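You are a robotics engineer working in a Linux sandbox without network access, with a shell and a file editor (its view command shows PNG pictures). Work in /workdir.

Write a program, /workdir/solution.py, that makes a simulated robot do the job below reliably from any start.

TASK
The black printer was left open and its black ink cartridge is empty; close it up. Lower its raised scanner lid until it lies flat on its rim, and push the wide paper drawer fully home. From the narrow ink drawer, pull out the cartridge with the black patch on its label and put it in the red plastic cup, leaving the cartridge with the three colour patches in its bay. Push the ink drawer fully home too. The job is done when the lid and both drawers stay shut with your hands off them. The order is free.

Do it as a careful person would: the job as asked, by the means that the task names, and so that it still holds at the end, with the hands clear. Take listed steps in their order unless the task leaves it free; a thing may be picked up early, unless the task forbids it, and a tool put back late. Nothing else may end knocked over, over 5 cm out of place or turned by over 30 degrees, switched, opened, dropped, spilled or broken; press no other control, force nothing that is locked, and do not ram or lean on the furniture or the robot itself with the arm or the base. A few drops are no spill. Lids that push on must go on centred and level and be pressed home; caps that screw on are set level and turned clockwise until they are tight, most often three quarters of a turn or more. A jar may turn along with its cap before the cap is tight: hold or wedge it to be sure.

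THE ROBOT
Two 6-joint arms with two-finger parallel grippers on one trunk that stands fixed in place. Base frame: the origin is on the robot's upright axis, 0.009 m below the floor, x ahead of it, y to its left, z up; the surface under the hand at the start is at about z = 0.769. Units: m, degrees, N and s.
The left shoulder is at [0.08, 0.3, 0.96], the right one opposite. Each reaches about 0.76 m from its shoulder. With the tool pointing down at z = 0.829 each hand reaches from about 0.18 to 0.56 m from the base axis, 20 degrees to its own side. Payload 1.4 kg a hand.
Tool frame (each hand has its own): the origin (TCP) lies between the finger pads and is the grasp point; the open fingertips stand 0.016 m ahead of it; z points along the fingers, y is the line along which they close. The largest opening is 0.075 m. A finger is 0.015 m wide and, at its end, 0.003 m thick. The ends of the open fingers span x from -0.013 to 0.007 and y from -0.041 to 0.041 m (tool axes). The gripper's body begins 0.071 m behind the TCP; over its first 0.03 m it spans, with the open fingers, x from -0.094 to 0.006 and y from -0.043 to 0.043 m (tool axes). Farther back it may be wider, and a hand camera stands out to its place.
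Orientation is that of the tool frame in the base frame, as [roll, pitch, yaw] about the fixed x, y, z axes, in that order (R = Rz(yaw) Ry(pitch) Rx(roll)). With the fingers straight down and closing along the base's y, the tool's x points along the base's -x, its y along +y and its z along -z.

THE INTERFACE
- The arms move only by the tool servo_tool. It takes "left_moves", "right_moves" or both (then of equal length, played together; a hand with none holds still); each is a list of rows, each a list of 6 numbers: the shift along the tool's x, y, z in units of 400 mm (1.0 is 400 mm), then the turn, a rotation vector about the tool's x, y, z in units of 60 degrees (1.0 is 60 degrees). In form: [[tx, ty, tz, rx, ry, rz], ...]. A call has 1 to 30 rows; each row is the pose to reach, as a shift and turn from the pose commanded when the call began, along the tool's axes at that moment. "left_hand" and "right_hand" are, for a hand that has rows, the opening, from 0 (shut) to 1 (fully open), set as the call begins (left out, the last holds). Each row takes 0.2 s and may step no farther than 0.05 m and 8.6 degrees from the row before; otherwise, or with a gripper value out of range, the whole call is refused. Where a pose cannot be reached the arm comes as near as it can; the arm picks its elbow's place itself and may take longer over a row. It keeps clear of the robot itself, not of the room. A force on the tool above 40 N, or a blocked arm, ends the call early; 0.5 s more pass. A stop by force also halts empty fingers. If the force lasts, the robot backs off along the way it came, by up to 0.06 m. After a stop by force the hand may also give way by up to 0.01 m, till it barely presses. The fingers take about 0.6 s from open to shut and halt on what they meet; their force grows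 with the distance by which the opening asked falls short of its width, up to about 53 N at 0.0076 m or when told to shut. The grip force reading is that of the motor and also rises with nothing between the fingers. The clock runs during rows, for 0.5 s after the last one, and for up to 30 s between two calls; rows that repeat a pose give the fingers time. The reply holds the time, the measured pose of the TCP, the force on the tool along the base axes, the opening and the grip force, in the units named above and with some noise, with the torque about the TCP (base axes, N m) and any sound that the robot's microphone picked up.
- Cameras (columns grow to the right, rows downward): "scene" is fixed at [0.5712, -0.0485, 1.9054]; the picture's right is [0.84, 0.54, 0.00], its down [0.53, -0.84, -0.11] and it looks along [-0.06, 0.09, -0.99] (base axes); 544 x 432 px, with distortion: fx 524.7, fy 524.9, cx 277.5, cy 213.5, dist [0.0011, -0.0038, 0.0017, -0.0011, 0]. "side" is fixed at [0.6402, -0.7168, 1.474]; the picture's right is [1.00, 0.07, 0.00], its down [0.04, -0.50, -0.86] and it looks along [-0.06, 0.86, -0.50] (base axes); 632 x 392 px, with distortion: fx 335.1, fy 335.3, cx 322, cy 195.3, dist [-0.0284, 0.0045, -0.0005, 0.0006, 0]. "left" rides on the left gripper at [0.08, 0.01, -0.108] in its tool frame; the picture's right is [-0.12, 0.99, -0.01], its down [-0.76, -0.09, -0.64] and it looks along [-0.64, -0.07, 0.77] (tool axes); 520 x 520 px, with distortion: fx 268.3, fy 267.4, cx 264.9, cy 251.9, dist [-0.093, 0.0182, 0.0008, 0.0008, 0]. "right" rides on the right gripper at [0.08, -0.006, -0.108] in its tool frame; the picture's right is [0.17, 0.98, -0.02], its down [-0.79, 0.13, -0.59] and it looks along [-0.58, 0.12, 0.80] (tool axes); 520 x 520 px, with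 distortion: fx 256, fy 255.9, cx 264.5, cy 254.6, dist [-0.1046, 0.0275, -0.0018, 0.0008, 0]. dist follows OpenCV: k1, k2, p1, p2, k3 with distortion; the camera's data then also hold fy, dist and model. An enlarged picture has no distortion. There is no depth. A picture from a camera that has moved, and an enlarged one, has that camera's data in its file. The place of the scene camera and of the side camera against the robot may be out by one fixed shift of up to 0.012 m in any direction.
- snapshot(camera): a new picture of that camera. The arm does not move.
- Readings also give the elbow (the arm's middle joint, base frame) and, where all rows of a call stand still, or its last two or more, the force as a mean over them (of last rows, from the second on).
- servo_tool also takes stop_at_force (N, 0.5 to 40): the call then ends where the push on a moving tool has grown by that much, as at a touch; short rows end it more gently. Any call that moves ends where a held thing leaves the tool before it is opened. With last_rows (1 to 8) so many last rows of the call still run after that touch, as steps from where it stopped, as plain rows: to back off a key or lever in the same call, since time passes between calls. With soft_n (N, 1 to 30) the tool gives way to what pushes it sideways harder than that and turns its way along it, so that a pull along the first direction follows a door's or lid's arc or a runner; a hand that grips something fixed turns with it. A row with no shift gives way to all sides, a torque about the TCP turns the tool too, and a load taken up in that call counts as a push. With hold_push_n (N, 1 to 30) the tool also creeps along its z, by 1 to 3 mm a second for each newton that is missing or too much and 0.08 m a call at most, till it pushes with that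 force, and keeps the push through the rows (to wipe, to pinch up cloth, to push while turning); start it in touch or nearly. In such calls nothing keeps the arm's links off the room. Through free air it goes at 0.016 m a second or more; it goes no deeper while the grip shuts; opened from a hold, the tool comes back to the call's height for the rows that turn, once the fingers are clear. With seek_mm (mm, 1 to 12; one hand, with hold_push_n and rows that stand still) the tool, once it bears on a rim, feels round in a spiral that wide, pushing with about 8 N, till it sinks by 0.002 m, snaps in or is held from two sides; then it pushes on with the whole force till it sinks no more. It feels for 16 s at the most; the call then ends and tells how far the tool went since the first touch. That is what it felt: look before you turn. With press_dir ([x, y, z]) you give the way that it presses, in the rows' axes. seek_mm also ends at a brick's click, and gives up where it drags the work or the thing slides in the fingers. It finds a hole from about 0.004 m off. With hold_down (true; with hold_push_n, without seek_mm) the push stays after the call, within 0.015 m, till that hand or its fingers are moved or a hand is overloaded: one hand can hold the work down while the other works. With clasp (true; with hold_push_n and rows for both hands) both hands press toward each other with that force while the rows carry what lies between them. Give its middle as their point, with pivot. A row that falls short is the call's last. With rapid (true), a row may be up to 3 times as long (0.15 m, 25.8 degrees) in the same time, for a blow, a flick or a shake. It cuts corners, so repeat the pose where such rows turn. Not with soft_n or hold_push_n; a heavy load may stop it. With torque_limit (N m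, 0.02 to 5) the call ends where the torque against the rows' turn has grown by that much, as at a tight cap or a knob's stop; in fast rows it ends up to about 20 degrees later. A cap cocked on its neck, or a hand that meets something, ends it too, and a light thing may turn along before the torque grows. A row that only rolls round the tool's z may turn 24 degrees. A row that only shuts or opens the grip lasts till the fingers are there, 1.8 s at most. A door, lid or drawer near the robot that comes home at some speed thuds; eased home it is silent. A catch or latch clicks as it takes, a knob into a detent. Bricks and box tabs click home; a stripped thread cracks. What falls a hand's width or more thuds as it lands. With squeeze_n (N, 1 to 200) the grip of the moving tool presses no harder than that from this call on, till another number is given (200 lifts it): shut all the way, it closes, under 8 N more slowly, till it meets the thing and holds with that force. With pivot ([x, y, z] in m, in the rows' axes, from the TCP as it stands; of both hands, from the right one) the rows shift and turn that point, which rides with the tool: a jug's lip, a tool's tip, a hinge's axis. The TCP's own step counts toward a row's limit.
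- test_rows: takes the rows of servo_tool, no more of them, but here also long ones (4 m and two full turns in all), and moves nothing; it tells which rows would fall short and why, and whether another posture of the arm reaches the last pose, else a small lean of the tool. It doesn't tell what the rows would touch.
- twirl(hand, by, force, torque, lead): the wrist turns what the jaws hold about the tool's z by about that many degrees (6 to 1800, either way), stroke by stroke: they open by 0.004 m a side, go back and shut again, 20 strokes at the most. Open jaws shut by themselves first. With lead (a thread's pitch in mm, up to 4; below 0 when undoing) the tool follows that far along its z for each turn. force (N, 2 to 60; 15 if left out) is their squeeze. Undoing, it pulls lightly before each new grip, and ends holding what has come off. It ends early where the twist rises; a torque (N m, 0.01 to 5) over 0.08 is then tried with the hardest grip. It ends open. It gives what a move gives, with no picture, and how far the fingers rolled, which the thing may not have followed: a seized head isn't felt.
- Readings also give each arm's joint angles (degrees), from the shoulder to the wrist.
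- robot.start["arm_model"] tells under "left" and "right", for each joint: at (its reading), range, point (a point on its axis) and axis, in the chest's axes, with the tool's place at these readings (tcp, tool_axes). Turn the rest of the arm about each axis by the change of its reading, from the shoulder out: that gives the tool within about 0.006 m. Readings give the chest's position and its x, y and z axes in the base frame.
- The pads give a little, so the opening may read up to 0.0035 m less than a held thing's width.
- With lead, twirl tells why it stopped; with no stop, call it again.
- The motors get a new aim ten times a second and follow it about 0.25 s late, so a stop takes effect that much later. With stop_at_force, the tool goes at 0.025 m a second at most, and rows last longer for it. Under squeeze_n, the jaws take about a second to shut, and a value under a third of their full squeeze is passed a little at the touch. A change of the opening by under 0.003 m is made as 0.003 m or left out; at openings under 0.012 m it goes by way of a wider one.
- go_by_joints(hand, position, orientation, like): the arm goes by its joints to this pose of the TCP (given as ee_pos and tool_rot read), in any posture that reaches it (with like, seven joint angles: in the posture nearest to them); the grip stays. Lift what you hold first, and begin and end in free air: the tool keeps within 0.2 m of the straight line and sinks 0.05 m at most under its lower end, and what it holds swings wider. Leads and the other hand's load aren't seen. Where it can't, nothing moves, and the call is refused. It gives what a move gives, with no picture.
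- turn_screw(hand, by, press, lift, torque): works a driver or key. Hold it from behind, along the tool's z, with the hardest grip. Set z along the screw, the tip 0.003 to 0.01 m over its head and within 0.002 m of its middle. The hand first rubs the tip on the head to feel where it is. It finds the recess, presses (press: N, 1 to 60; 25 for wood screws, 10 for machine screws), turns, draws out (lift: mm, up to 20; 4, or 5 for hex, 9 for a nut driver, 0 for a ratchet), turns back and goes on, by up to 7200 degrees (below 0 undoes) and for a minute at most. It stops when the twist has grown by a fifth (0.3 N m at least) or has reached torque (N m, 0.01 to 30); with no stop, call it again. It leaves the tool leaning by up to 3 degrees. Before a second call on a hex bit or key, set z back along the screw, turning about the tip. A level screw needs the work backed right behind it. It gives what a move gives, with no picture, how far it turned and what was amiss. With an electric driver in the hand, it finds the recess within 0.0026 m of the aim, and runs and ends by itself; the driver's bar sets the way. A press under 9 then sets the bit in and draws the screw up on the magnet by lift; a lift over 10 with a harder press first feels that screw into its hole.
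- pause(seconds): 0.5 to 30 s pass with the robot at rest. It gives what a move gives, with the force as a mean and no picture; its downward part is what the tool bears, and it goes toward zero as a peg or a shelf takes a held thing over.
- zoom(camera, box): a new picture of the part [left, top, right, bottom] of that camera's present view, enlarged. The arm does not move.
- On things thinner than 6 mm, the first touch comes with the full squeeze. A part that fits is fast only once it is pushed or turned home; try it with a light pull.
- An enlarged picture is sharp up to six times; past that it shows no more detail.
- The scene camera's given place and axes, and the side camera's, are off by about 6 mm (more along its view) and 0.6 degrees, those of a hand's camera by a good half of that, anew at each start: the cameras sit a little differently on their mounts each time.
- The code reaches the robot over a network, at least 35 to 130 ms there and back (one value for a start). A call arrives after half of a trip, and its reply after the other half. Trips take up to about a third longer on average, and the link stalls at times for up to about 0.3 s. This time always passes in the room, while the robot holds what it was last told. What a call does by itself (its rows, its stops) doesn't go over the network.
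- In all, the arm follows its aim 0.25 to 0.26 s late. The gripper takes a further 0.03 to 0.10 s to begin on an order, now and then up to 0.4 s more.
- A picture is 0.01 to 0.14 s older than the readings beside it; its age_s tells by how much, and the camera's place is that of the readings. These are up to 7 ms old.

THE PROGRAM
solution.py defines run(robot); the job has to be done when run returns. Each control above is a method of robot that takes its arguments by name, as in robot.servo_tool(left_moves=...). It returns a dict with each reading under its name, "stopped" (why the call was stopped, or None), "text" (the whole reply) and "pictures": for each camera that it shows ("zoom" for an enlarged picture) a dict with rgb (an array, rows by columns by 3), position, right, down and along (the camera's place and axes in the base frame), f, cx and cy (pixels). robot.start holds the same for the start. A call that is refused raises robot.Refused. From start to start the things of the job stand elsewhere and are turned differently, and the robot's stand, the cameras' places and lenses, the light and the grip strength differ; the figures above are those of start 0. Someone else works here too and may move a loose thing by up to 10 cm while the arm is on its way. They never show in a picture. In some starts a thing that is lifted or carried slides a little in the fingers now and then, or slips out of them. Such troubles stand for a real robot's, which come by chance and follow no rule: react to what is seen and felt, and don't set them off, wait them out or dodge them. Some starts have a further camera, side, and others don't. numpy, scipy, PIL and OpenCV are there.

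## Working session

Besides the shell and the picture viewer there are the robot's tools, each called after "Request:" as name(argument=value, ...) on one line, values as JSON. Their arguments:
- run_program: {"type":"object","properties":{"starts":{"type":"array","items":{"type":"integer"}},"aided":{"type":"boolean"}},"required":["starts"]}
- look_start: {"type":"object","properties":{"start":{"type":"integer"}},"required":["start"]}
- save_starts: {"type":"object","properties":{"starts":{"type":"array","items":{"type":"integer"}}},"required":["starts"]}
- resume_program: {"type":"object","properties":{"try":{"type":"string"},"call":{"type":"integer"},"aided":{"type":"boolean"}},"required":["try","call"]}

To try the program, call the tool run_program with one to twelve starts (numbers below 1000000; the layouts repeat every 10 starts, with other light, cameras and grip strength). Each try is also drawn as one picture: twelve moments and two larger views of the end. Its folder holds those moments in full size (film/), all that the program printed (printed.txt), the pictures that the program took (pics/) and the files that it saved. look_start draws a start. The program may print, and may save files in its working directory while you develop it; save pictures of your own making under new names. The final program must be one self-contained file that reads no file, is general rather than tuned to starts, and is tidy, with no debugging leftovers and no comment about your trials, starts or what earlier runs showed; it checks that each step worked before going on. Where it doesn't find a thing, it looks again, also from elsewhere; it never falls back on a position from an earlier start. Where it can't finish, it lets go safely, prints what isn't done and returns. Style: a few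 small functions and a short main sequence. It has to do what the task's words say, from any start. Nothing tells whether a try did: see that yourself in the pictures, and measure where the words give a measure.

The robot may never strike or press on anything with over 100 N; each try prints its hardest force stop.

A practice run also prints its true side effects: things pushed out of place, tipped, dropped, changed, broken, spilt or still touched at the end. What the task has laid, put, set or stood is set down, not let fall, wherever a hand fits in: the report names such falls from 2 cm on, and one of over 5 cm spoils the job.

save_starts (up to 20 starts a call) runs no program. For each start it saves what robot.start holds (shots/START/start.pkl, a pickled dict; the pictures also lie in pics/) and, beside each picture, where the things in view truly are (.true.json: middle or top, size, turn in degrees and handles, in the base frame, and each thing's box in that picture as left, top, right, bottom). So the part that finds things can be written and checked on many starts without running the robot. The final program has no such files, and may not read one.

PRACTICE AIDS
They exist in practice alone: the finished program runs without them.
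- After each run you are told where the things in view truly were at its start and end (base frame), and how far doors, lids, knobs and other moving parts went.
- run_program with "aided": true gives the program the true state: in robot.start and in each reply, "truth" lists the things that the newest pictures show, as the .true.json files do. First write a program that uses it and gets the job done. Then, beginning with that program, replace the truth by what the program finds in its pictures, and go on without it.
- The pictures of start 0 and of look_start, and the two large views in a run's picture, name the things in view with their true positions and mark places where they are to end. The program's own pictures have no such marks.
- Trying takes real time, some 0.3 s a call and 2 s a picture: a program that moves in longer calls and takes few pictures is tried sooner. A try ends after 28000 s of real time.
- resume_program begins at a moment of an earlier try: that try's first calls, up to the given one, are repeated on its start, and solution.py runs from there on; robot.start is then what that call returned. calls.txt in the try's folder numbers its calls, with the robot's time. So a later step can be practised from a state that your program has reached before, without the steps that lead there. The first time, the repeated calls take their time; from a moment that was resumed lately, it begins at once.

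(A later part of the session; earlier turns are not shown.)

```bash
cd /workdir/dev; cat dbg.py; grep -n "\.side" src/*.py; wc -l src/*.py
```

```text
import pickle as _pk, contextlib as _cl, sys as _sys, time as _time, traceback as _tb
np.set_printoptions(precision=4,suppress=True,linewidth=200)
LOG=[]; _S={'T':{},'room':None,'n':0}
def truth_printer(T):
    l=T['printer scanner lid']; h=np.array(T['printer paper drawer']['handles'][0]); o=np.array(l['pivot'])
    Q=turn(UP*heading(o-h)); pr=Printer(o-Q@HINGE,Q,T['printer ink drawer']['now'],T['printer paper drawer']['now']); pr.lid=l['now']
    return pr
def _f(v,k=1,d=1): return '['+' '.join('%.*f'%(d,x*k) for x in np.ravel(v))+']'
def _log(*a): print(*a,file=_S['out'],flush=True)
class _Spy:
    def __init__(s,r): s.r=r; s.start=r.start; s.Refused=r.Refused; s.note(r.start)
    def note(s,rep):
        for t in rep.get('truth') or []: _S['T'][t['name']]=t
        if 'left_ft_force' in rep: _S['rep']=rep
        for l in rep['text'].split('\n'):
            if 'heard' in l: _log('   ',l)
        if rep.get('stopped') or 'out of reach' in rep['text']: _log('   STOP',rep.get('stopped'),[l for l in rep['text'].split('\n') if not l.startswith(('left_','right_','chest','clock'))])
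    def __getattr__(s,n):
        def f(**k):
            rep=getattr(s.r,n)(**k); _S['n']+=1; s.note(rep); return rep
        return f
def _wrap(owner,name,after):
    g=getattr(owner,name) if owner else globals()[name]
    def f(*a,**k):
        who=_sys._getframe(1).f_code.co_name
        if who in('slide','travel'): who=_sys._getframe(2).f_code.co_name+'/'+who
        r=g(*a,**k); after(who,r,*a,**k); return r
    setattr(owner,name,f) if owner else globals().__setitem__(name,f)
def _mv(who,r,arm,*a,**k):
    pr=_S['room'].printer; T=_S['T']; s='%d %s %s'%(_S['n'],arm.side[0],who)
    if pr: s+=' tip%s err%s'%(_f(pr.local(arm.tip()),1e3),_f((arm.tip()-fingertip(arm.side,arm.goal))@pr.axes,1e3))
    s+=' dq%s op%.1f'%(_f(arm.aim-arm.reading-arm.give,1,2),arm.opening*1e3)
    if 'push' in k: s+=' F%.1f'%np.linalg.norm(k['push'])
    if pr: s+=' ft'+_f(np.array(_S['rep'][arm.side+'_ft_force'])@pr.axes,1,0)
    if T:
        tp=_S.setdefault('tp',truth_printer(T)); c=T['black ink cartridge']
        t=' | i%.1f p%.1f l%.1f c%s t%s cup%s pr%s'%(T['printer ink drawer']['now']*1e3,T['printer paper drawer']['now']*1e3,T['printer scanner lid']['now'],_f(tp.local(np.array(c['centre'])),1e3,0),c.get('tilt'),_f(tp.local(np.array(T['plastic cup']['centre'])),1e3,0),_f(truth_printer(T).origin-tp.origin,1e3,0))
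        if t!=_S.get('t'): s+=t
        _S['t']=t
    _log(s)
def _vw(who,v,o,*a,**k):
    v2=copy.copy(v); v2.white=None; v2.rgb=v.rgb.round().astype(np.uint8); room=_S['room']
    LOG.append(dict(who=who,view=v2.__dict__,n=_S['n'],printer=room.printer and copy.deepcopy(room.printer.__dict__),cup=room.cup and dict(room.cup.__dict__),T=copy.deepcopy(_S['T']),pose=o.pose() if isinstance(o,Arm) else None,opening=getattr(o,'opening',None),cam=getattr(o,'side',None) or a[0]))
    _log('  view',len(LOG)-1,who,LOG[-1]['cam'])
_wrap(Arm,'move',_mv); _wrap(Arm,'view',_vw); _wrap(Room,'view',_vw)
_learn=Arm.learn
def _l(arm,place,axes,*a,**k):
    p,R=arm.pose(); r=_learn(arm,place,axes,*a,**k); Q=_S['room'].printer.axes
    _log('  learn surprise',_f((place-p)@Q,1e3),_f(turn_vector(axes@R.T)@Q),'offs',_f(arm.offsets),'shift',_f(arm.base-ARM_BASES[arm.side],1e3,0)); return r
Arm.learn=_l
_wrap(None,'fit_front',lambda w,r,*a,**k:_log('  fit',_f(r[2:4],1e3),_f(r[4],1,2)))
_wrap(None,'camera_shift',lambda w,r,*a,**k:_log('  mount',r is not None and _f(r,1e3)))
_wrap(None,'lid_angle',lambda w,r,*a,**k:_log('  lid',r))
_wrap(None,'cup_in',lambda w,r,*a,**k:_log('  cup',r and (_f(_S['room'].printer.local(r.foot),1e3),round(r.size,3))))
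_wrap(None,'plan',lambda w,r,*a,**k:_log('  plan',w,'%.2f'%r[0],_f(r[1],1,2)))
_wrap(Room,'__init__',lambda w,r,room,*a:_S.__setitem__('room',room))
_run=run
def run(robot):
    _S['out']=open('out.txt','w'); t=_time.process_time()
    try: _run(_Spy(robot))
    except Exception: _log(_tb.format_exc()); print('CRASH',_tb.format_exc()[-300:])
    _log('cpu',_time.process_time()-t); _pk.dump(LOG,open('log.pkl','wb'))
src/50_arm.py:23:        self.robot, self.side = robot, side
src/50_arm.py:35:        axes = Rotation.from_euler("xyz", reply[self.side + "_tool_rot"], degrees=True).as_matrix()
src/50_arm.py:36:        self.reading = inverse(ARM_BASES[self.side], np.array(reply[self.side + "_ee_pos"]), axes)
src/50_arm.py:37:        self.opening = reply[self.side + "_grip_width"]
src/50_arm.py:66:        grip = {} if opening is None else {self.side + "_hand": opening / FULL_OPENING}
src/50_arm.py:70:            reply = self.robot.servo_tool(**{self.side + "_moves": rows.tolist()}, **grip)
src/50_arm.py:75:                raise Trouble(f"the {self.side} arm was stopped: {reply['stopped'] or 'out of reach'}")
src/50_arm.py:95:        view = take_picture(self.robot, self.side)
src/50_arm.py:97:        self.reading = inverse(ARM_BASES[self.side], view.place - read_axes @ self.camera_place, read_axes)
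src/50_arm.py:110:            place, axes = forward(ARM_BASES[self.side] + shift, readings + offsets)
src/50_arm.py:115:        self.goal, self.offsets, self.base = self.goal + offsets - self.offsets, offsets, ARM_BASES[self.side] + shift
src/50_arm.py:160:        raise Trouble(f"the {arm.side} arm has no free way")
src/60_survey.py:69:        raise Trouble(f"the {arm.side} hand does not see the printer")
   70 src/10_head.py
  297 src/20_vision.py
   44 src/30_cup.py
  152 src/40_kin.py
  161 src/50_arm.py
  100 src/60_survey.py
   69 src/70_push.py
  101 src/80_cartridge.py
   27 src/90_run.py
 1021 total
```

```bash
cd /workdir/dev; cat src/10_head.py src/20_vision.py src/30_cup.py
```

```text
"""Close up the printer: black cartridge into the cup, both drawers home, lid down.

The printer is found in a fixed camera and then measured again by the camera of
each hand that works on it, which also gives the error of that arm's readings.
Lengths are in m, angles in degrees, forces in N.
"""
import contextlib
import copy
import itertools

import cv2
import numpy as np
from scipy.ndimage import map_coordinates
from scipy.optimize import least_squares
from scipy.spatial.transform import Rotation

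UP = np.array([0.0, 0.0, 1.0])
ROUGH_DESK_Z = 0.765

# The printer's shape. Its frame lies on the desk under the middle of its front:
# u runs into the printer, v to the left of one who faces it, z up.
BAYS_V = (-0.1416, -0.1722)
INK_V, INK_TRAVEL = -0.157, 0.096
CARTRIDGE_U = 0.053  # with the ink drawer shut
CARTRIDGE_TOP = 0.066
CARTRIDGE = np.array([0.052, 0.022, 0.046])
LABEL = (0.046, 0.0203)
PATCH = (0.0101, 0.0158)
PATCH_U = 0.0144
PAPER_U, PAPER_WIDTH, PAPER_Z = 0.0082, 0.216, 0.0185  # with the paper drawer shut
DISPLAY_CORNERS = [(-0.0336, -0.116, 0.1008), (-0.0065, -0.116, 0.113),
                   (-0.0065, -0.0505, 0.113), (-0.0336, -0.0505, 0.1008)]
HINGE = np.array([0.322, 0.0, 0.135])
LID_LENGTH, LID_HALF_WIDTH, LID_TOP = 0.322, 0.192, 0.005
LID_REACH = 0.3  # from the hinge to where the lid is pressed
DRAWER_FRONTS = {"ink": (-0.002, 0.0, 0.058), "paper": (-0.011, 0.0, 0.016)}
PUSH_STRIPS_V = {"ink": [(-0.168, -0.156)], "paper": [(-0.102, -0.09), (0.09, 0.102)], "lid": [(-0.16, 0.16)]}

CUP_RADIUS, CUP_FOOT_RADIUS, CUP_HEIGHT = 0.038, 0.024, 0.069

# A finger's outer edge on the camera's side, in the tool frame, with the hand shut.
FINGER_OUTLINE = np.array([(0.0065, 0.0005, 0.016), (0.0065, 0.003, 0.016), (0.0065, 0.0036, 0.013),
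                           (0.0065, 0.0079, -0.0116), (0.0065, 0.0182, -0.036)])


class Trouble(Exception):
    """A step cannot be done."""


def unit(v):
    return v / np.linalg.norm(v, axis=-1, keepdims=True)


def turn(vector):
    """Rotation matrix of a rotation vector in degrees."""
    return Rotation.from_rotvec(vector, degrees=True).as_matrix()


def turn_vector(matrix):
    return Rotation.from_matrix(matrix).as_rotvec(degrees=True)


def heading(v):
    return np.degrees(np.arctan2(v[1], v[0]))


def grid(*axes):
    """All combinations of the given values, one to a row."""
    return np.array(list(itertools.product(*axes)), float)


# ---------------------------------------------------------------- pictures

class View:
    """A picture with its camera's geometry."""

    def __init__(self, picture):
        self.rgb = cv2.GaussianBlur(np.asarray(picture["rgb"], np.float32), (0, 0), 0.6)
        self.white = self.rgb.min(axis=2)
        self.place = np.array(picture["position"], float)
        axes = np.array([picture["right"], picture["down"], picture["along"]]).T
        self.axes = Rotation.from_matrix(axes).as_matrix()
        self.f = np.array([picture["f"], picture.get("fy", picture["f"])])
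        self.centre = np.array([picture["cx"], picture["cy"]])
        self.dist = np.array(picture.get("dist", np.zeros(5)), float)
        self.size = np.array(self.white.shape[::-1])

    def project(self, points):
        q = (points - self.place) @ self.axes
        x, y = (np.clip(q[..., i] / np.maximum(q[..., 2], 1e-3), -1.7, 1.7) for i in (0, 1))
        k1, k2, p1, p2 = self.dist[:4]
        r = x * x + y * y
        gain = 1 + k1 * r + k2 * r * r
        return np.stack([x * gain + 2 * p1 * x * y + p2 * (r + 2 * x * x),
                         y * gain + 2 * p2 * x * y + p1 * (r + 2 * y * y)], -1) * self.f + self.centre

    def rays(self, pixels):
        lens = np.array([[self.f[0], 0, self.centre[0]], [0, self.f[1], self.centre[1]], [0, 0, 1]])
        xy = cv2.undistortPoints(np.array(pixels, float).reshape(-1, 1, 2), lens, self.dist)[:, 0]
        return unit(np.c_[xy, np.ones(len(xy))] @ self.axes.T)

    def on_level(self, pixels, z):
        rays = self.rays(pixels)
        return self.place + rays * (z - self.place[2]) / rays[:, 2:]

    def scale(self, point):
        """Pixels per metre at a point."""
        return self.f[0] / max((point - self.place) @ self.axes[:, 2], 0.02)

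    def box(self, points):
        """The part of the picture that holds the points."""
        pixels = self.project(points)
        low = np.clip(pixels.min(axis=0) - 6, 0, self.size - 40)
        return [int(n) for n in (*low, *np.clip(pixels.max(axis=0) + 6, low + 40, self.size))]


def sample(image, pixels):
    return map_coordinates(image, [pixels[..., 1], pixels[..., 0]], order=1, cval=np.nan)


def take_picture(robot, camera, box=None):
    if box is None:
        return View(robot.snapshot(camera=camera)["pictures"][camera])
    return View(robot.zoom(camera=camera, box=box)["pictures"]["zoom"])


def placed(edges, origin, axes=np.eye(3)):
    """Edges, each a point with the ways along it and to its bright side, moved into another frame."""
    return edges @ axes.T + np.outer((1, 0, 0), origin)


def find_edges(view, image, edges, reach):
    """The dark-to-bright step nearest to each expected edge: which were found, their pixels and normals."""
    pixels, ahead, bright = (view.project(edges[:, 0] + 1e-3 * way) for way in (0, edges[:, 1], edges[:, 2]))
    normals = unit(ahead - pixels + 1e-9)[:, ::-1] * (1, -1)
    normals *= np.sign(np.sum(normals * (bright - pixels), axis=1, keepdims=True))
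    steps = np.arange(-np.ceil(reach) - 1, np.ceil(reach) + 1.1, 0.25)
    profile = sample(image, pixels[:, None] + steps[:, None] * normals[:, None])
    rise, steps = np.nan_to_num(profile[:, 8:] - profile[:, :-8]), steps[4:-4]
    peak = np.argmax(rise * (1 - 0.4 * (steps / steps[-1]) ** 2), axis=1)
    height = rise[np.arange(len(rise)), peak]
    weight = np.maximum(rise - 0.6 * height[:, None], 0) * (abs(steps - steps[peak, None]) < 2) + 1e-9
    found = (height > 6) & (peak > 0) & (peak < len(steps) - 1)
    return found, pixels + (weight @ steps / weight.sum(axis=1))[:, None] * normals, normals


def fit_outline(view, image, outline, spread, reaches):
    """The x, within about its spread, for which the edges outline(x) lie on those of an image.

    Edges are sought within each of the reaches in turn. Also tells for each if it is met; NaN out of sight.
    """
    x = np.zeros(len(spread))
    scale = view.scale(outline(x)[:, 0].mean(axis=0))
    for reach in np.maximum(2, scale * np.array(reaches)):
        found, pixels, normals = find_edges(view, image, outline(x), reach)

        def misses(x):
            return np.sum((view.project(outline(x)[:, 0]) - pixels) * normals, axis=1)

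        for _ in range(3):
            weight = found / (1 + (misses(x) / (0.3 * reach)) ** 2)
            x = least_squares(lambda y: np.r_[misses(y * spread) * weight, y], x / spread).x * spread
    met = found & (abs(misses(x)) < max(1, 0.0007 * scale))
    return x, np.where(np.isfinite(sample(image, pixels)), met, np.nan)


# ---------------------------------------------------------------- finding the printer

def label_pairs():
    """(bright, dark) pairs of points on and beside the labels, from the point between them."""
    pairs = []
    for v, s in grid((-0.0153, 0.0153), (-1, 1)):
        pairs += [[(u, v + s * 0.007, 0), (u, v + s * 0.015, 0)] for u in (-0.016, -0.004, 0.004, 0.016)]
        pairs += [[(0, v + s * 0.005, 0), (s * 0.032, v, 0)], [(s * 0.019, v, 0), (s * 0.031, v, 0)]]
    return np.array(pairs)


def paper_pairs(u):
    """The same for the paper, with its front edge u behind the point between the labels."""
    pairs = [[(0.006, v, 0), (-0.006, v, 0)] for v in np.linspace(-0.1, 0.1, 11)]
    pairs += [[(d, s * 0.101, 0), (d, s * 0.114, 0)] for d, s in grid((0.006, 0.012, 0.018), (-1, 1))]
    return np.array(pairs) + (u, -INK_V, PAPER_Z - CARTRIDGE_TOP)


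def bright_spots(view, scale):
    """Pixels of bright things no wider than a label."""
    size, step = int(0.035 * scale) | 1, max(1, int(0.003 * scale))
    around = cv2.morphologyEx(view.white, cv2.MORPH_OPEN, np.ones((size, size)))
    mask = view.white + 25 > 1.5 * (around + 25)
    mask[0, 0] = True
    return np.argwhere(mask[::step, ::step])[:, ::-1] * float(step)


def match_front(view, guesses):
    """Of (places between the labels, printer axes), the one that best explains the picture."""
    level = np.log(view.white + 25)

    def contrast(places, axes, pairs):
        points = places[:, None] + pairs.reshape(-1, 3) @ np.swapaxes(axes, -1, -2)
        values = sample(level, view.project(points))
        return np.nan_to_num(np.tanh(values[:, ::2] - values[:, 1::2])).mean(axis=1)

    kept = []
    for places, axes in guesses:
        score = contrast(places, axes, label_pairs())
        best = np.argsort(-score)[:25]
        kept.append((score[best], places[best], np.broadcast_to(axes, (len(places), 3, 3))[best]))
    score, places, axes = (np.concatenate(column) for column in zip(*kept))
    gaps = np.arange(-0.085, 0.02, 0.004)
    paper = np.array([contrast(places, axes, paper_pairs(u)) for u in gaps])
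    best = np.argmax(score + paper.max(axis=0))
    if score[best] < 0.45 or paper[:, best].max() < 0.4:
        raise Trouble("the printer's drawers are not seen")
    return places[best], axes[best], gaps[paper[:, best].argmax()]


def rectangle(u, v, z, size):
    return [(u + a * size[0] / 2, v + b * size[1] / 2, z) for a, b in ((-1, -1), (1, -1), (1, 1), (-1, 1))]


def edge_points(corners, sides=(0, 1, 2, 3), spacing=0.003, bright=1):
    """Edges along sides of a counter-clockwise quadrangle that is brighter (1) or darker (-1) than its ground."""
    corners = np.array(corners)
    normal = bright * unit(np.cross(corners[1] - corners[0], corners[3] - corners[0]))
    rows = []
    for a, b in ((corners[i], corners[(i + 1) % 4]) for i in sides):
        points = np.linspace(a, b, max(3, int(np.linalg.norm(b - a) / spacing)) + 2)[1:-1]
        rows += [(point, unit(b - a), np.cross(normal, unit(b - a))) for point in points]
    return np.array(rows)


class Printer:
    """Where the printer stands and how far its parts are open."""

    def __init__(self, origin, axes, ink, paper):
        self.origin, self.axes, self.ink, self.paper = origin, axes, ink, paper
        self.lid = 0.0
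        self.black_bay = 0
        self.patch_ends = None

    def point(self, local):
        return self.origin + np.asarray(local, float) @ self.axes.T

    def local(self, points):
        return (points - self.origin) @ self.axes

    def label(self, v=None):
        """The middle of the black cartridge's label, or the point level with it at v."""
        return np.array([CARTRIDGE_U - self.ink, BAYS_V[self.black_bay] if v is None else v, CARTRIDGE_TOP])

    def gap(self, part):
        """How far the fingertip has to go to shut "ink", "paper" or "lid"."""
        return np.radians(self.lid) * LID_REACH if part == "lid" else getattr(self, part)

    def with_gap(self, part, gap):
        changed = copy.copy(self)
        setattr(changed, part, np.degrees(gap / LID_REACH) if part == "lid" else gap)
        return changed

    def push_spot(self, part, v, gap):
        """Where the fingertip bears on a part that is open by gap, and the way that it pushes."""
        if part == "lid":
            lid_axes = turn([0, np.degrees(gap / LID_REACH), 0])
            spot, way = HINGE + lid_axes @ (-LID_REACH, 0, LID_TOP), -lid_axes[:, 2]
        else:
            spot, way = np.array(DRAWER_FRONTS[part]) - (gap, 0, 0), (1, 0, 0)
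        return self.point(spot + np.multiply.outer(v, (0, 1, 0))), self.axes @ way

    def edges(self):
        """Sharp edges with the drawers shut, of the display, black cartridge, colour cartridge and paper."""
        labels = []
        for bay in (self.black_bay, 1 - self.black_bay):
            edges = edge_points(rectangle(CARTRIDGE_U, BAYS_V[bay], CARTRIDGE_TOP, LABEL))
            if self.patch_ends:
                patch = rectangle(CARTRIDGE_U + self.patch_ends[bay] * PATCH_U, BAYS_V[bay], CARTRIDGE_TOP, PATCH)
                patch = edge_points(patch, spacing=0.002, bright=-1)
                edges = np.vstack([edges, patch]) if bay == self.black_bay else patch
            labels.append(edges)
        paper = rectangle(PAPER_U + 0.012, 0, PAPER_Z, (0.024, PAPER_WIDTH))
        return [edge_points(DISPLAY_CORNERS, spacing=0.005, bright=-1), *labels, edge_points(paper, (0, 2, 3), 0.004)]


def fit_front(view, printer, origin, axes, slack, reaches):
    """Refine the printer's pose in a picture: origin, axes, both drawers' openings, shares of its edges met.

    slack tells how far the first guess may be off in height, level, ink drawer and paper drawer.
    """
    parts, pivot = printer.edges(), printer.label()
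    height, level, ink, paper = slack

    def pose(x):
        new_axes = turn(x[3:6]) @ axes
        return origin + axes @ pivot + x[:3] - new_axes @ pivot, new_axes

    def outline(x):
        shifts = [(0, 0, 0), (-printer.ink - x[6], 0, 0), (x[8] - printer.ink - x[6], x[9], 0),
                  (-printer.paper - x[7], x[10], 0)]
        return placed(np.vstack([placed(part, shift) for part, shift in zip(parts, shifts)]), *pose(x))

    spread = (0.05, 0.05, height, level, level, 10, ink, paper, 0.0007, 0.0005, 0.001)
    x, met = fit_outline(view, view.white, outline, spread, reaches)
    shares = [np.nansum(m) / max(np.isfinite(m).sum(), 15) for m in np.split(met, np.cumsum([*map(len, parts)])[:3])]
    return (*pose(x), printer.ink + x[6], printer.paper + x[7], shares)


def read_labels(view, printer):
    """Which bay holds the black cartridge, and at which end each label has its patches."""
    ends, colourful = [], []
    for v in BAYS_V:
        spots = printer.label(v) + grid((-PATCH_U, PATCH_U), (-0.0054, 0, 0.0054), (0,))
        pixels = view.project(printer.point(spots[:, None] + grid((-0.003, 0, 0.003), (-0.001, 0, 0.001), (0,))))
        colours = np.stack([sample(view.rgb[..., c], pixels).mean(axis=1) for c in range(3)], -1).reshape(2, 3, 3)
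        end = int(np.argmin(colours.min(axis=2).mean(axis=1)))
        hues = colours[end] - colours[end].mean(axis=1, keepdims=True)
        ends.append(2 * end - 1)
        colourful.append(hues.std(axis=0).mean())
    if not max(colourful) > 2 * min(colourful) + 3:
        raise Trouble("the cartridges' labels cannot be told apart")
    return int(np.argmin(colourful)), ends



def lid_angle(view, printer):
    """The angle at which the lid's outline lies on edges of the picture, with none across the lid."""
    level = np.log(view.rgb + 15)
    angles = np.arange(0, 66, 0.5)
    outline = np.array([(0, -1, 0), (-1, -1, 0), (-1, 1, 0), (0, 1, 0)]) * (LID_LENGTH - 0.002, LID_HALF_WIDTH, 0)
    corners = printer.point(HINGE + outline @ turn(np.outer(-angles, (0, 1, 0))))
    pixels = view.project(np.linspace(corners[:, :-1], corners[:, 1:], 62)[1:-1])
    across = unit(pixels[-1] - pixels[0] + 1e-9)[..., ::-1] * (1.5, -1.5)
    steps = [sample(level[..., c], pixels + across) - sample(level[..., c], pixels - across) for c in range(3)]
    steps = np.median(np.nan_to_num(steps).reshape(3, 6, 10, -1, 3), axis=2)
    sharp = np.tanh(4 * np.linalg.norm(steps, axis=0)).mean(axis=0)
    return angles[np.argmax([sharp[k] @ (0.5, 1, 0.5) - 2 * sharp[k + 10:k + 30, 1].max() for k in range(102)])]


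def printer_in(view):
    """The printer, roughly, as a fixed camera shows it."""
    label_z = ROUGH_DESK_Z + CARTRIDGE_TOP
    places = view.on_level(bright_spots(view, view.scale(view.on_level(view.centre, label_z)[0])), label_z)
    middle, axes, gap = match_front(view, [(places, turn(UP * yaw)) for yaw in range(-111, 112, 3)])
    printer = Printer(None, axes, INK_TRAVEL, PAPER_U - (CARTRIDGE_U - INK_TRAVEL) - gap)
    printer.origin = middle - axes @ printer.label(INK_V)
    return printer


def printer_near(view, printer):
    """The printer's origin and axes, roughly, in a hand's picture whose pose is some degrees out."""
    sight = printer.point(printer.label(INK_V)) - view.place
    rays = view.rays(bright_spots(view, view.scale(view.place + sight)))
    rays = np.vstack([unit(sight), rays[rays @ unit(sight) > np.cos(np.radians(20))]])
    swing = turn(np.degrees(np.cross(unit(sight), rays)) / 2)
    guesses = [(view.place + rays * np.linalg.norm(sight) * stretch, swing @ turn(unit(sight) * roll) @ printer.axes)
               for stretch, roll in grid((0.86, 0.93, 1, 1.07, 1.15), range(-9, 10, 3))]
    middle, axes, _ = match_front(view, guesses)
    return middle - axes @ printer.label(INK_V), axes


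def camera_shift(view, place, axes, opening):
    """How far a hand's camera sits from its given place (tool axes), by its fingers' outline; or None."""
    rows = []
    for side, (i, count) in itertools.product((1, -1), ((0, 3), (2, 12), (3, 10))):
        a, b = (FINGER_OUTLINE[i:i + 2] + (0, opening / 2, 0)) * (1, side, 1)
        rows += [(p, unit(b - a), np.cross((side, 0, 0), unit(b - a))) for p in np.linspace(a, b, count + 2)[1:-1]]
    shift, met = fit_outline(view, view.white, lambda x: placed(np.array(rows), place - axes @ x, axes),
                             (0.01, 0.01, 0.01), (0.01, 0.006, 0.004, 0.002, 0.001))
    return shift if np.mean(met == 1) > 0.8 else None


# ---------------------------------------------------------------- finding the cup

class Cup:
    """A cone that stands at foot; size is its width against the usual one."""

    def __init__(self, foot, size=1.0):
        self.foot, self.size = foot, size
        self.rim = foot + CUP_HEIGHT * UP
        self.radius = CUP_RADIUS * size

    def edges(self):
        """The circles of its rim and foot."""
        out = turn(np.outer(range(0, 360, 6), UP))[:, 0]
        points = np.vstack([self.rim + self.radius * out, self.foot + CUP_FOOT_RADIUS * self.size * out[::2]])
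        out = np.vstack([out, out[::2]])
        return np.stack([points, np.cross(UP, out), unit((self.rim + self.foot) / 2 - points)], axis=1)


def fit_cup(view, cup, spread):
    """Refine a cup by its outline in a picture; also gives the share of the outline that is met."""
    hull = cv2.convexHull(view.project(cup.edges()[:, 0]).astype(np.float32), returnPoints=False).ravel()

    def moved(x):
        return Cup(cup.foot + x[:3], cup.size + x[3])

    x, met = fit_outline(view, view.rgb[..., 0] - view.rgb[..., 1], lambda x: moved(x).edges()[hull],
                         spread, (0.02, 0.01, 0.004, 0.002))
    return moved(x), np.mean(met == 1)


def cup_in(view, desk_z, size=None):
    """The cup as a picture shows it, or None. Its distance follows from its size, if given, or the desk's height."""
    red, green, blue = np.moveaxis(view.rgb, 2, 0)
    mask = cv2.medianBlur(((red > 2.5 * green + 12) & (red > blue)).astype(np.uint8), 3)
    _, _, stats, middles = cv2.connectedComponentsWithStats(mask)
    for k in [k + 1 for k in np.argsort(-stats[1:, 4])[:3] if stats[k + 1, 4] > 100]:
        cup = Cup(view.on_level(middles[k], desk_z + 0.045)[0] - 0.045 * UP, size or 1)
        for _ in range(2):
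            cup, met = fit_cup(view, cup, (0.03, 0.03, 0.015, 0.001) if size else (0.03, 0.03, 0.0005, 0.1))
        if met > 0.5 and abs(cup.size - 1) < 0.2 and abs(cup.foot[2] - desk_z) < 0.025:
            return cup
    return None
```

```bash
cd /workdir/dev; cat src/40_kin.py src/50_arm.py src/60_survey.py
```

```text
# ---------------------------------------------------------------- the arms' geometry

ARM_BASES = {"left": np.array([0.06, 0.3, 0.96]), "right": np.array([0.06, -0.3, 0.96])}
SHOULDER_OUT, UPPER_ARM, FOREARM, WRIST = 0.02, 0.264, 0.2523, 0.074
FOREARM_BEND = np.radians(13.77)
WRIST_TO_TCP = np.array([0.0441, 0.0, 0.1666])
JOINT_LOW = np.array([-140, -88, 20, -88, -88, -118])
JOINT_HIGH = np.array([140, 118, 172, 88, 88, 118])
JOINT_STIFFNESS = np.array([80, 80, 80, 12, 10, 10])  # N m / rad
JOINT_DRAG = np.array([0.2, 0.7, 0.5, 0.45, 0.3, 0.3])  # by which a moving joint trails its aim
ERROR_SPREAD = np.array([1, 1, 1, 2.5, 2.5, 2.5, 0.01, 0.01, 0.014])  # of the joints' readings and the base's place
HAND_CAMERA, CLEAR_SIGHT = np.array([0.082, 0.0, -0.107]), np.array([-0.33, 0.0, 0.944])
TIP = np.array([0.0, 0.0, 0.016])
FULL_OPENING = 0.075
# Boxes as seen from an arm's base, with y outward.
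TRUNK = ((-0.125, -0.727, -0.13), (0.123, 0.127, -0.062))
PARKED_ARM = ((-0.16, -0.67, 0.05), (0.3, -0.53, 0.36))


def tool_axes(yaw, tilt, roll=0):
    """Fingers down, then leaning by tilt so that they point toward yaw, and rolled about themselves."""
    angles = np.stack(np.broadcast_arrays(yaw, 180 - np.asarray(tilt), roll), -1)
    return Rotation.from_euler("ZYZ", angles.reshape(-1, 3), degrees=True).as_matrix().reshape(*angles.shape, 3)


def skeleton(base, joints):
    """Shoulder, elbow, both wrist joints and the tool's axes for joint angles of shape (..., 6)."""
    q = np.moveaxis(np.radians(joints), -1, 0)[..., None]
    out = np.cos(q[0]) * (1, 0, 0) + np.sin(q[0]) * (0, 1, 0)

    def lean(angle):
        return out * np.sin(angle) + UP * np.cos(angle)

    pitch = q[1] + q[2] + q[3]
    links = [base + SHOULDER_OUT * out, UPPER_ARM * lean(q[1]),
             FOREARM * lean(q[1] + q[2] - FOREARM_BEND), WRIST * lean(pitch)]
    z = lean(pitch) * np.cos(q[4]) + np.cross(UP, out) * np.sin(q[4])
    x = lean(pitch + np.pi / 2)
    x = x * np.cos(q[5]) + np.cross(z, x) * np.sin(q[5])
    return (*np.cumsum(links, axis=0), np.stack([x, np.cross(z, x), z], -1))


def forward(base, joints):
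    *_, wrist, axes = skeleton(base, joints)
    return wrist + axes @ WRIST_TO_TCP, axes


def inverse(base, place, axes):
    """Joint angles for tool poses; where these are too far, the elbow's angle is out of its range."""
    wrist = place - axes @ WRIST_TO_TCP - base
    out = unit(wrist * (1, 1, 0))
    x, y, z = np.moveaxis(axes, -1, 0)
    dip = np.arctan2(-z[..., 2], np.sum(z * out, -1))
    back = out * np.sin(dip)[..., None] + UP * np.cos(dip)[..., None]
    r = np.sum(wrist * out, -1) - SHOULDER_OUT - WRIST * np.cos(dip)
    h = wrist[..., 2] + WRIST * np.sin(dip)
    span = np.clip(np.hypot(r, h), 0.02, UPPER_ARM + FOREARM - 1e-6)
    lift = np.arctan2(r, h) - np.arccos((UPPER_ARM ** 2 + span ** 2 - FOREARM ** 2) / (2 * UPPER_ARM * span))
    bend = np.arccos((span ** 2 - UPPER_ARM ** 2 - FOREARM ** 2) / (2 * UPPER_ARM * FOREARM)) + FOREARM_BEND
    bend = bend - 5 * abs(np.hypot(r, h) - span)
    return np.degrees(np.stack([np.arctan2(out[..., 1], out[..., 0]), lift, bend, dip + np.pi / 2 - lift - bend,
                                np.arcsin(np.clip(np.cross(out, z)[..., 2], -1, 1)),
                                np.arctan2(np.sum(y * back, -1), -np.sum(x * back, -1))], -1))


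def fingertip(base, joints):
    place, axes = forward(base, joints)
    return place + axes @ TIP


def reach_for(base, tip, axes):
    return inverse(base, tip - axes @ TIP, axes)


def give(base, joints, force):
    """By how many degrees the joints give when the fingertip pushes with a force."""
    tips = fingertip(base, joints[..., None, :] + np.vstack([np.zeros(6), np.degrees(1e-4) * np.eye(6)]))
    return np.degrees((tips[..., 1:, :] - tips[..., :1, :]) @ force / 1e-4 / JOINT_STIFFNESS)


def joint_room(joints):
    """Degrees left to the nearest joint's end; negative for a pose out of reach."""
    return np.minimum(joints - JOINT_LOW, JOINT_HIGH - joints).min(axis=-1)


def hand_balls(opening, tips=False, load=False):
    """Balls (x, y, z, radius) in the tool frame that cover the hand, and if asked its tips and a held cartridge."""
    balls = [(0.088, y, -0.116, 0.02) for y in (-0.01, 0.01)] + [(x, 0, -0.122, 0.012) for x in (0.01, 0.035, 0.06)]
    balls += [(-0.044, 0, z, 0.032) for z in (-0.11, -0.14, -0.167)]
    balls += [(x, y, -0.088, 0.012) for x, y in grid((-0.083, -0.044, -0.005), (-0.034, 0, 0.034))]
    sections = [(-0.006, -0.022), (-0.014, -0.03), (-0.029, -0.043), (-0.044, -0.06), (-0.056, -0.08), (-0.066, -0.096)]
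    for z, back in sections + tips * [(0.016, -0.003), (0.005, -0.013)]:
        outside = opening / 2 + np.interp(z, (-0.05, -0.012, 0.016), (0.024, 0.008, 0.003))
        balls += [(x, y, z, 0) for x, y in grid((back, back / 2, 0.007), (-outside, outside))]
    return np.array(balls + load * [(x, 0, z, 0.016) for x, z in ((0.017, 0.03), (0, 0.052), (-0.018, 0.037))])


def box_distance(points, box):
    beyond = np.maximum(np.array(box[0]) - points, points - np.array(box[1]))
    return np.linalg.norm(np.maximum(beyond, 0), axis=-1) + np.minimum(beyond.max(axis=-1), 0)


def post_distance(points, top, radius):
    beyond = np.stack([np.linalg.norm((points - top)[..., :2], axis=-1) - radius, points[..., 2] - top[2]], -1)
    return np.linalg.norm(np.maximum(beyond, 0), axis=-1) + np.minimum(beyond.max(axis=-1), 0)


def clearance(printer, cup, base, joints, balls):
    """How far the hand and forearm stay from the desk, printer, cup and robot in each posture."""
    _, elbow, knuckle, wrist, axes = skeleton(base, joints)
    hand = wrist[..., None, :] + (balls[:, :3] + WRIST_TO_TCP) @ np.swapaxes(axes, -1, -2)
    back = unit(np.cross(wrist - knuckle, np.cross(UP, wrist - base)))
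    arm = [elbow + t * (knuckle - elbow) for t in (0.4, 0.6, 0.8, 1)] + [wrist + 0.055 * back]
    points = np.concatenate([hand, np.stack(arm, -2)], -2)
    radii = np.r_[balls[:, 3], np.full(len(arm), 0.038)]
    local = printer.local(points)
    boxes = [((0, -0.197, 0), (0.35, 0.197, 0.13)),
             ((-0.042, -0.124, 0.087), (0, 0.124, 0.1)),
             ((-0.03, -0.124, 0.087), (0, 0.124, 0.115)),
             ((-0.014 - printer.ink, -0.189, 0), (0, -0.125, 0.044)),
             ((-0.002 - printer.ink, -0.189, 0), (0.003 - printer.ink, -0.125, 0.073)),
             printer.label(BAYS_V[1 - printer.black_bay]) + ((-0.026, 0, -0.046), (0.026, 0, 0)),
             ((-0.026 - printer.paper, -0.12, 0), (0, 0.12, 0.026))]
    lid = ((-LID_LENGTH, -LID_HALF_WIDTH, -0.008), (0, LID_HALF_WIDTH, LID_TOP))
    own = (points - base) * (1, np.sign(base[1]), 1)
    distances = [box_distance(local, box) for box in boxes]
    distances += [box_distance((local - HINGE) @ turn([0, printer.lid, 0]), lid), local[..., 2],
                  box_distance(own, TRUNK), box_distance(own, PARKED_ARM), post_distance(own, 0.05 * UP, 0.07)]
    if cup is not None:
        distances.append(post_distance(points, cup.rim, cup.radius + 0.005))
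    return (np.min(distances, axis=0) - radii).min(axis=-1)



def strain(printer, cup, base, joints, balls):
    """How cramped each posture is: near 0 with room to spare, over 1 where it will not do."""
    tight = -clearance(printer, cup, base, joints, balls) / 0.01, (2 - joint_room(joints)) / 8
    return sum(np.exp(np.minimum(t, 0)) + 3 * np.maximum(t, 0) for t in tight)


def plan(cost, low, high):
    """The least cost and its parameters between low and high, by a narrowing random search."""
    low, high = np.array(low, float), np.array(high, float)
    random = np.random.default_rng(0)
    tries = random.uniform(low, high, (120 * len(low), len(low)))
    for spread in (0.15, 0.1, 0.06, 0.03, 0.015, 0):
        costs = cost(tries)
        best = tries[np.argsort(costs)[:10]]
        noise = random.normal(0, spread, (4 * len(low), *best.shape)) * (high - low)
        tries = np.vstack([best, *np.clip(best + noise, low, high)])
    return costs.min(), best[0]


# ---------------------------------------------------------------- moving

PARK = np.array([0.0, -30.0, 120.0, 45.0, 0.0, 0.0])


def in_steps(base, waypoints, speed):
    """Postures after the first waypoint, one for each row of a move at a speed in m/s."""
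    path = []
    for start, end in zip(waypoints, waypoints[1:]):
        place, axes = forward(base, np.linspace(start, end, 21))
        shift = np.linalg.norm(np.diff(place, axis=0), axis=1).max()
        angle = np.linalg.norm(turn_vector(axes[1:] @ np.swapaxes(axes[:-1], 1, 2)), axis=1).max()
        path += list(np.linspace(start, end, int(20 * max(shift / 0.2, angle / 36) / speed) + 2)[1:])
    return path


class Arm:
    """One arm, steered in true joint angles through servo_tool."""

    def __init__(self, robot, side):
        self.robot, self.side = robot, side
        self.base = ARM_BASES[side]  # in the frame in which the fixed camera places things
        self.offsets = np.zeros(6)  # true joint angles less those read
        self.mount = np.zeros(3)  # the camera's true place less the given one
        self.sightings = []
        self.clicked = self.loaded = False
        self.read(robot.start)
        self.restart()
        view, (place, axes) = View(robot.start["pictures"][side]), self.pose()
        self.camera_place, self.camera_axes = (view.place - place) @ axes, axes.T @ view.axes

    def read(self, reply):
        axes = Rotation.from_euler("xyz", reply[self.side + "_tool_rot"], degrees=True).as_matrix()
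        self.reading = inverse(ARM_BASES[self.side], np.array(reply[self.side + "_ee_pos"]), axes)
        self.opening = reply[self.side + "_grip_width"]
        self.clicked |= "click" in reply["text"]

    def restart(self):
        """Go on from where the arm stands, as the robot does after a stop."""
        self.goal, self.aim = self.joints(), self.reading
        self.lead, self.give = np.zeros((2, 6))  # aimed beyond the goal, for friction and for a push

    def joints(self):
        return self.reading + self.offsets

    def pose(self):
        return forward(self.base, self.joints())

    def tip(self):
        return fingertip(self.base, self.joints())

    def move(self, waypoints=(), speed=0.18, rest=1, opening=None, push=(0, 0, 0)):
        """Go through postures, ending with a push of the fingertip, then stand still for some rows."""
        goals = in_steps(self.base, [self.goal, *waypoints], speed) or [self.goal]
        aims = []
        for goal, extra in zip(goals, np.linspace(self.give, give(self.base, goals[-1], push), len(goals) + 1)[1:]):
            self.lead = np.clip(self.lead + 15 * (goal - self.goal), -JOINT_DRAG, JOINT_DRAG)
            self.goal, self.give = goal, extra
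            aims.append(goal - self.offsets + self.lead + extra)
        self.send(aims, rest, opening)

    def send(self, aims, rest=1, opening=None):
        aims = np.array(in_steps(self.base, [self.aim, *aims], 0.22) + rest * aims[-1:])
        grip = {} if opening is None else {self.side + "_hand": opening / FULL_OPENING}
        for part in np.split(aims, range(30, len(aims), 30)):
            (from_place, from_axes), (place, axes) = forward(self.base, self.aim), forward(self.base, part)
            rows = np.c_[(place - from_place) @ from_axes / 0.4, turn_vector(from_axes.T @ axes) / 60]
            reply = self.robot.servo_tool(**{self.side + "_moves": rows.tolist()}, **grip)
            self.read(reply)
            self.aim = part[-1]
            if reply["stopped"] or "out of reach" in reply["text"]:
                self.restart()
                raise Trouble(f"the {self.side} arm was stopped: {reply['stopped'] or 'out of reach'}")

    def settle(self, tolerance, tries=5):
        """Correct the aim until the fingertip is at its goal."""
        for _ in range(tries):
            if np.linalg.norm(fingertip(self.base, self.goal) - self.tip()) < tolerance:
                return
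            miss = self.goal - self.joints()
            pull = np.clip(self.lead + miss, -2.5, 2.5)
            self.lead = np.where(abs(miss) < 0.07, self.lead, np.where(pull * miss > 0, pull, miss - 0.5 * pull))
            self.send([self.goal - self.offsets + self.lead])

    def slide(self, tip, axes, speed=0.06, **options):
        """Move the fingertip in a straight line."""
        start = fingertip(self.base, self.goal)
        tips = np.linspace(start, tip, int(np.linalg.norm(tip - start) / 0.02) + 2)[1:]
        self.move(reach_for(self.base, tips, axes), speed, **options)

    def view(self):
        """A picture from this hand, set where its camera is known to be."""
        view = take_picture(self.robot, self.side)
        read_axes = view.axes @ self.camera_axes.T
        self.reading = inverse(ARM_BASES[self.side], view.place - read_axes @ self.camera_place, read_axes)
        place, axes = self.pose()
        view.place, view.axes = place + axes @ (self.camera_place + self.mount), axes @ self.camera_axes
        return view

    def learn(self, place, axes):
        """Fit the joints' offsets and the base to a sighting of the hand's pose and, loosely, to earlier ones."""
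        self.sightings.append((self.reading, place, axes))
        readings, places, turns = map(np.array, zip(*self.sightings))
        slack = np.r_[np.full(len(places) - 1, 0.003), 0.0002][:, None]

        def misses(y):
            offsets, shift = np.split(y * ERROR_SPREAD, [6])
            place, axes = forward(ARM_BASES[self.side] + shift, readings + offsets)
            twists = turn_vector(axes @ np.swapaxes(turns, 1, 2))
            return np.r_[((place - places) / slack).ravel(), twists.ravel() / 0.6, y]

        offsets, shift = np.split(least_squares(misses, np.zeros(9)).x * ERROR_SPREAD, [6])
        self.goal, self.offsets, self.base = self.goal + offsets - self.offsets, offsets, ARM_BASES[self.side] + shift


class Room:
    """What is known about the robot and the things on the desk."""

    def __init__(self, robot):
        self.robot = robot
        self.arms = [Arm(robot, side) for side in ARM_BASES]
        self.cameras = [name for name in ("scene", "side") if name in robot.start["pictures"]]
        self.printer = self.cup = None

    def view(self, camera, box=None):
        return take_picture(self.robot, camera, box)

    def strain(self, arm, joints, balls):
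        return strain(self.printer, self.cup, arm.base, joints, balls)


def travel(room, arm, goal, **options):
    """Move an arm to a posture through free air, after parking the other one."""
    for other in room.arms:
        if other is not arm and abs(other.goal - PARK).max() > 8:
            other.move(route(room, other, PARK))
    arm.move(route(room, arm, goal), **options)


def route(room, arm, goal):
    """Postures that lead to a goal, with a detour where the straight way comes near to something."""
    balls = hand_balls(arm.opening, tips=True, load=arm.loaded)
    ends = np.array([arm.goal, goal])
    free_at_ends = clearance(room.printer, room.cup, arm.base, ends, balls)[:, None, None]

    def cost(detours):
        via = ends.mean(axis=0) + detours
        path = np.concatenate([np.linspace(end, via, 13)[1:] for end in ends])
        away = np.linalg.norm(fingertip(arm.base, path) - fingertip(arm.base, ends)[:, None, None], axis=-1)
        wanted = np.minimum((free_at_ends - 0.003 + 0.15 * away).min(axis=0), 0.028)
        lack = np.maximum(wanted - clearance(room.printer, room.cup, arm.base, path, balls), 0).max(axis=0)
        return lack / 0.01 + np.maximum(5 - joint_room(via), 0) + np.linalg.norm(detours, axis=-1) / 300

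    if cost(np.zeros((1, 6)))[0] < 0.1:
        return [goal]
    least, detour = plan(cost, np.full(6, -45), np.full(6, 45))
    if least > 1.2:
        raise Trouble(f"the {arm.side} arm has no free way")
    return [ends.mean(axis=0) + detour, goal]


# ---------------------------------------------------------------- taking stock

PRINTER_FRONT = grid((-0.11, 0.01), (-0.2, 0.13), (0.02, 0.11))


def park_and_calibrate(arm):
    """Draw the arm back, and find its camera's place from the fingers against a bright background."""
    arm.move([inverse(arm.base, arm.pose()[0] + (-0.02, 0, 0.08), tool_axes(0, 5))], rest=0)
    for swing, raised in ((0, 30), (0, 55), (25, 45), (-25, 45)):
        arm.move([PARK + (swing, 0, 0, -raised, 0, 0)], rest=3)
        shift = camera_shift(arm.view(), *arm.pose(), arm.opening)
        if shift is not None:
            arm.mount = shift
            break
    arm.move([PARK], opening=GRASP_OPENING)


def fixed_views(room):
    """Pictures from the fixed cameras; if more are asked for, with the parked arms swung out of the way."""
    for swing in (0, 35, -35):
        parked = [arm for arm in room.arms if swing and abs(arm.goal - PARK).max() < 8]
        for arm in parked:
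            arm.move([PARK + (0, 0, -15, 0, 0, 0), PARK + (swing, 0, -15, 0, 0, 0)])
        yield from ((camera, room.view(camera)) for camera in room.cameras)


def fit_printer(view, printer):
    """Measure a roughly placed printer in an enlarged picture; tells whether it fits."""
    slack, ahead = (0.01, 0.01, 0.01, 0.02), printer.axes[:, 0]
    printer.origin, printer.axes, printer.ink, printer.paper, _ = fit_front(
        view, printer, printer.origin, printer.axes, slack, (0.01, 0.006, 0.003))
    printer.black_bay, printer.patch_ends = read_labels(view, printer)
    fits = []
    for more in np.arange(0.06, 0.105, 0.004) - printer.ink:
        guess = printer.with_gap("ink", printer.ink + more).with_gap("paper", printer.paper + more)
        fits.append(fit_front(view, guess, printer.origin + more * ahead, printer.axes, slack, (0.003, 0.001)))
    printer.origin, printer.axes, printer.ink, printer.paper, met = max(fits, key=lambda fit: sum(fit[-1]))
    return min(met) > 0.5


def find_printer(room):
    for camera, view in fixed_views(room):
        with contextlib.suppress(Trouble):
            printer = printer_in(view)
            if fit_printer(room.view(camera, view.box(printer.point(PRINTER_FRONT))), printer):
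                printer.lid = lid_angle(view, printer)
                return printer
    raise Trouble("the printer is not found")


def find_cup(room):
    desk_z = room.printer.origin[2]
    for camera, view in fixed_views(room):
        cup = cup_in(view, desk_z)
        if cup:
            return cup_in(room.view(camera, view.box(Cup(cup.foot, 2).edges()[:, 0])), desk_z) or cup
    raise Trouble("the cup is not found")


def sight_printer(room, arm):
    """Learn from the hand's picture of the printer where the hand truly is."""
    printer, view = room.printer, arm.view()
    origin, axes = (printer.origin, printer.axes) if arm.sightings else printer_near(view, printer)
    slack = (0.05, 1.5 if arm.sightings else 10, 0.001, 0.001)
    origin, axes, ink, _, met = fit_front(view, printer, origin, axes, slack, (0.009, 0.005, 0.003) * 3 + (0.001,))
    if min(met[1:3]) < 0.45 or max(met[0], met[3]) < 0.45:
        raise Trouble(f"the {arm.side} hand does not see the printer")
    printer.ink = ink
    place, tool = arm.pose()
    arm.learn(printer.point((place - origin) @ axes), printer.axes @ axes.T @ tool)


def plan_look(room, arm, target, aside=0):
    """Cost and posture in which the hand's camera sees a point clear of the fingers."""
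    yaw = heading(room.printer.axes[:, 0]) + aside

    def posture(x):
        axes = tool_axes(yaw + x[..., 0], x[..., 1], x[..., 2])
        return inverse(arm.base, target - axes @ HAND_CAMERA - x[..., 3:] * (axes @ CLEAR_SIGHT), axes)

    def cost(x):
        unusual = np.sum(((x - (0, 25, 0, 0.24)) / (90, 40, 60, 0.2)) ** 2, axis=1)
        return 4 * room.strain(arm, posture(x), hand_balls(arm.opening, tips=True) + (0, 0, 0, 0.01)) + unusual

    least, best = plan(cost, (-45, 10, -20, 0.21), (45, 45, 20, 0.34))
    return least, posture(best)


def survey(room):
    """Let each arm that gets near enough see the printer from some sides, to learn its errors."""
    for arm, aside in itertools.product(room.arms, (0, 25, -25)):
        cost, posture = plan_look(room, arm, room.printer.point(room.printer.label(-0.11)), aside)
        if cost < 1.5:
            travel(room, arm, posture, rest=3)
            with contextlib.suppress(Trouble):
                sight_printer(room, arm)
    if not any(arm.sightings for arm in room.arms):
        raise Trouble("neither hand sees the printer")
```

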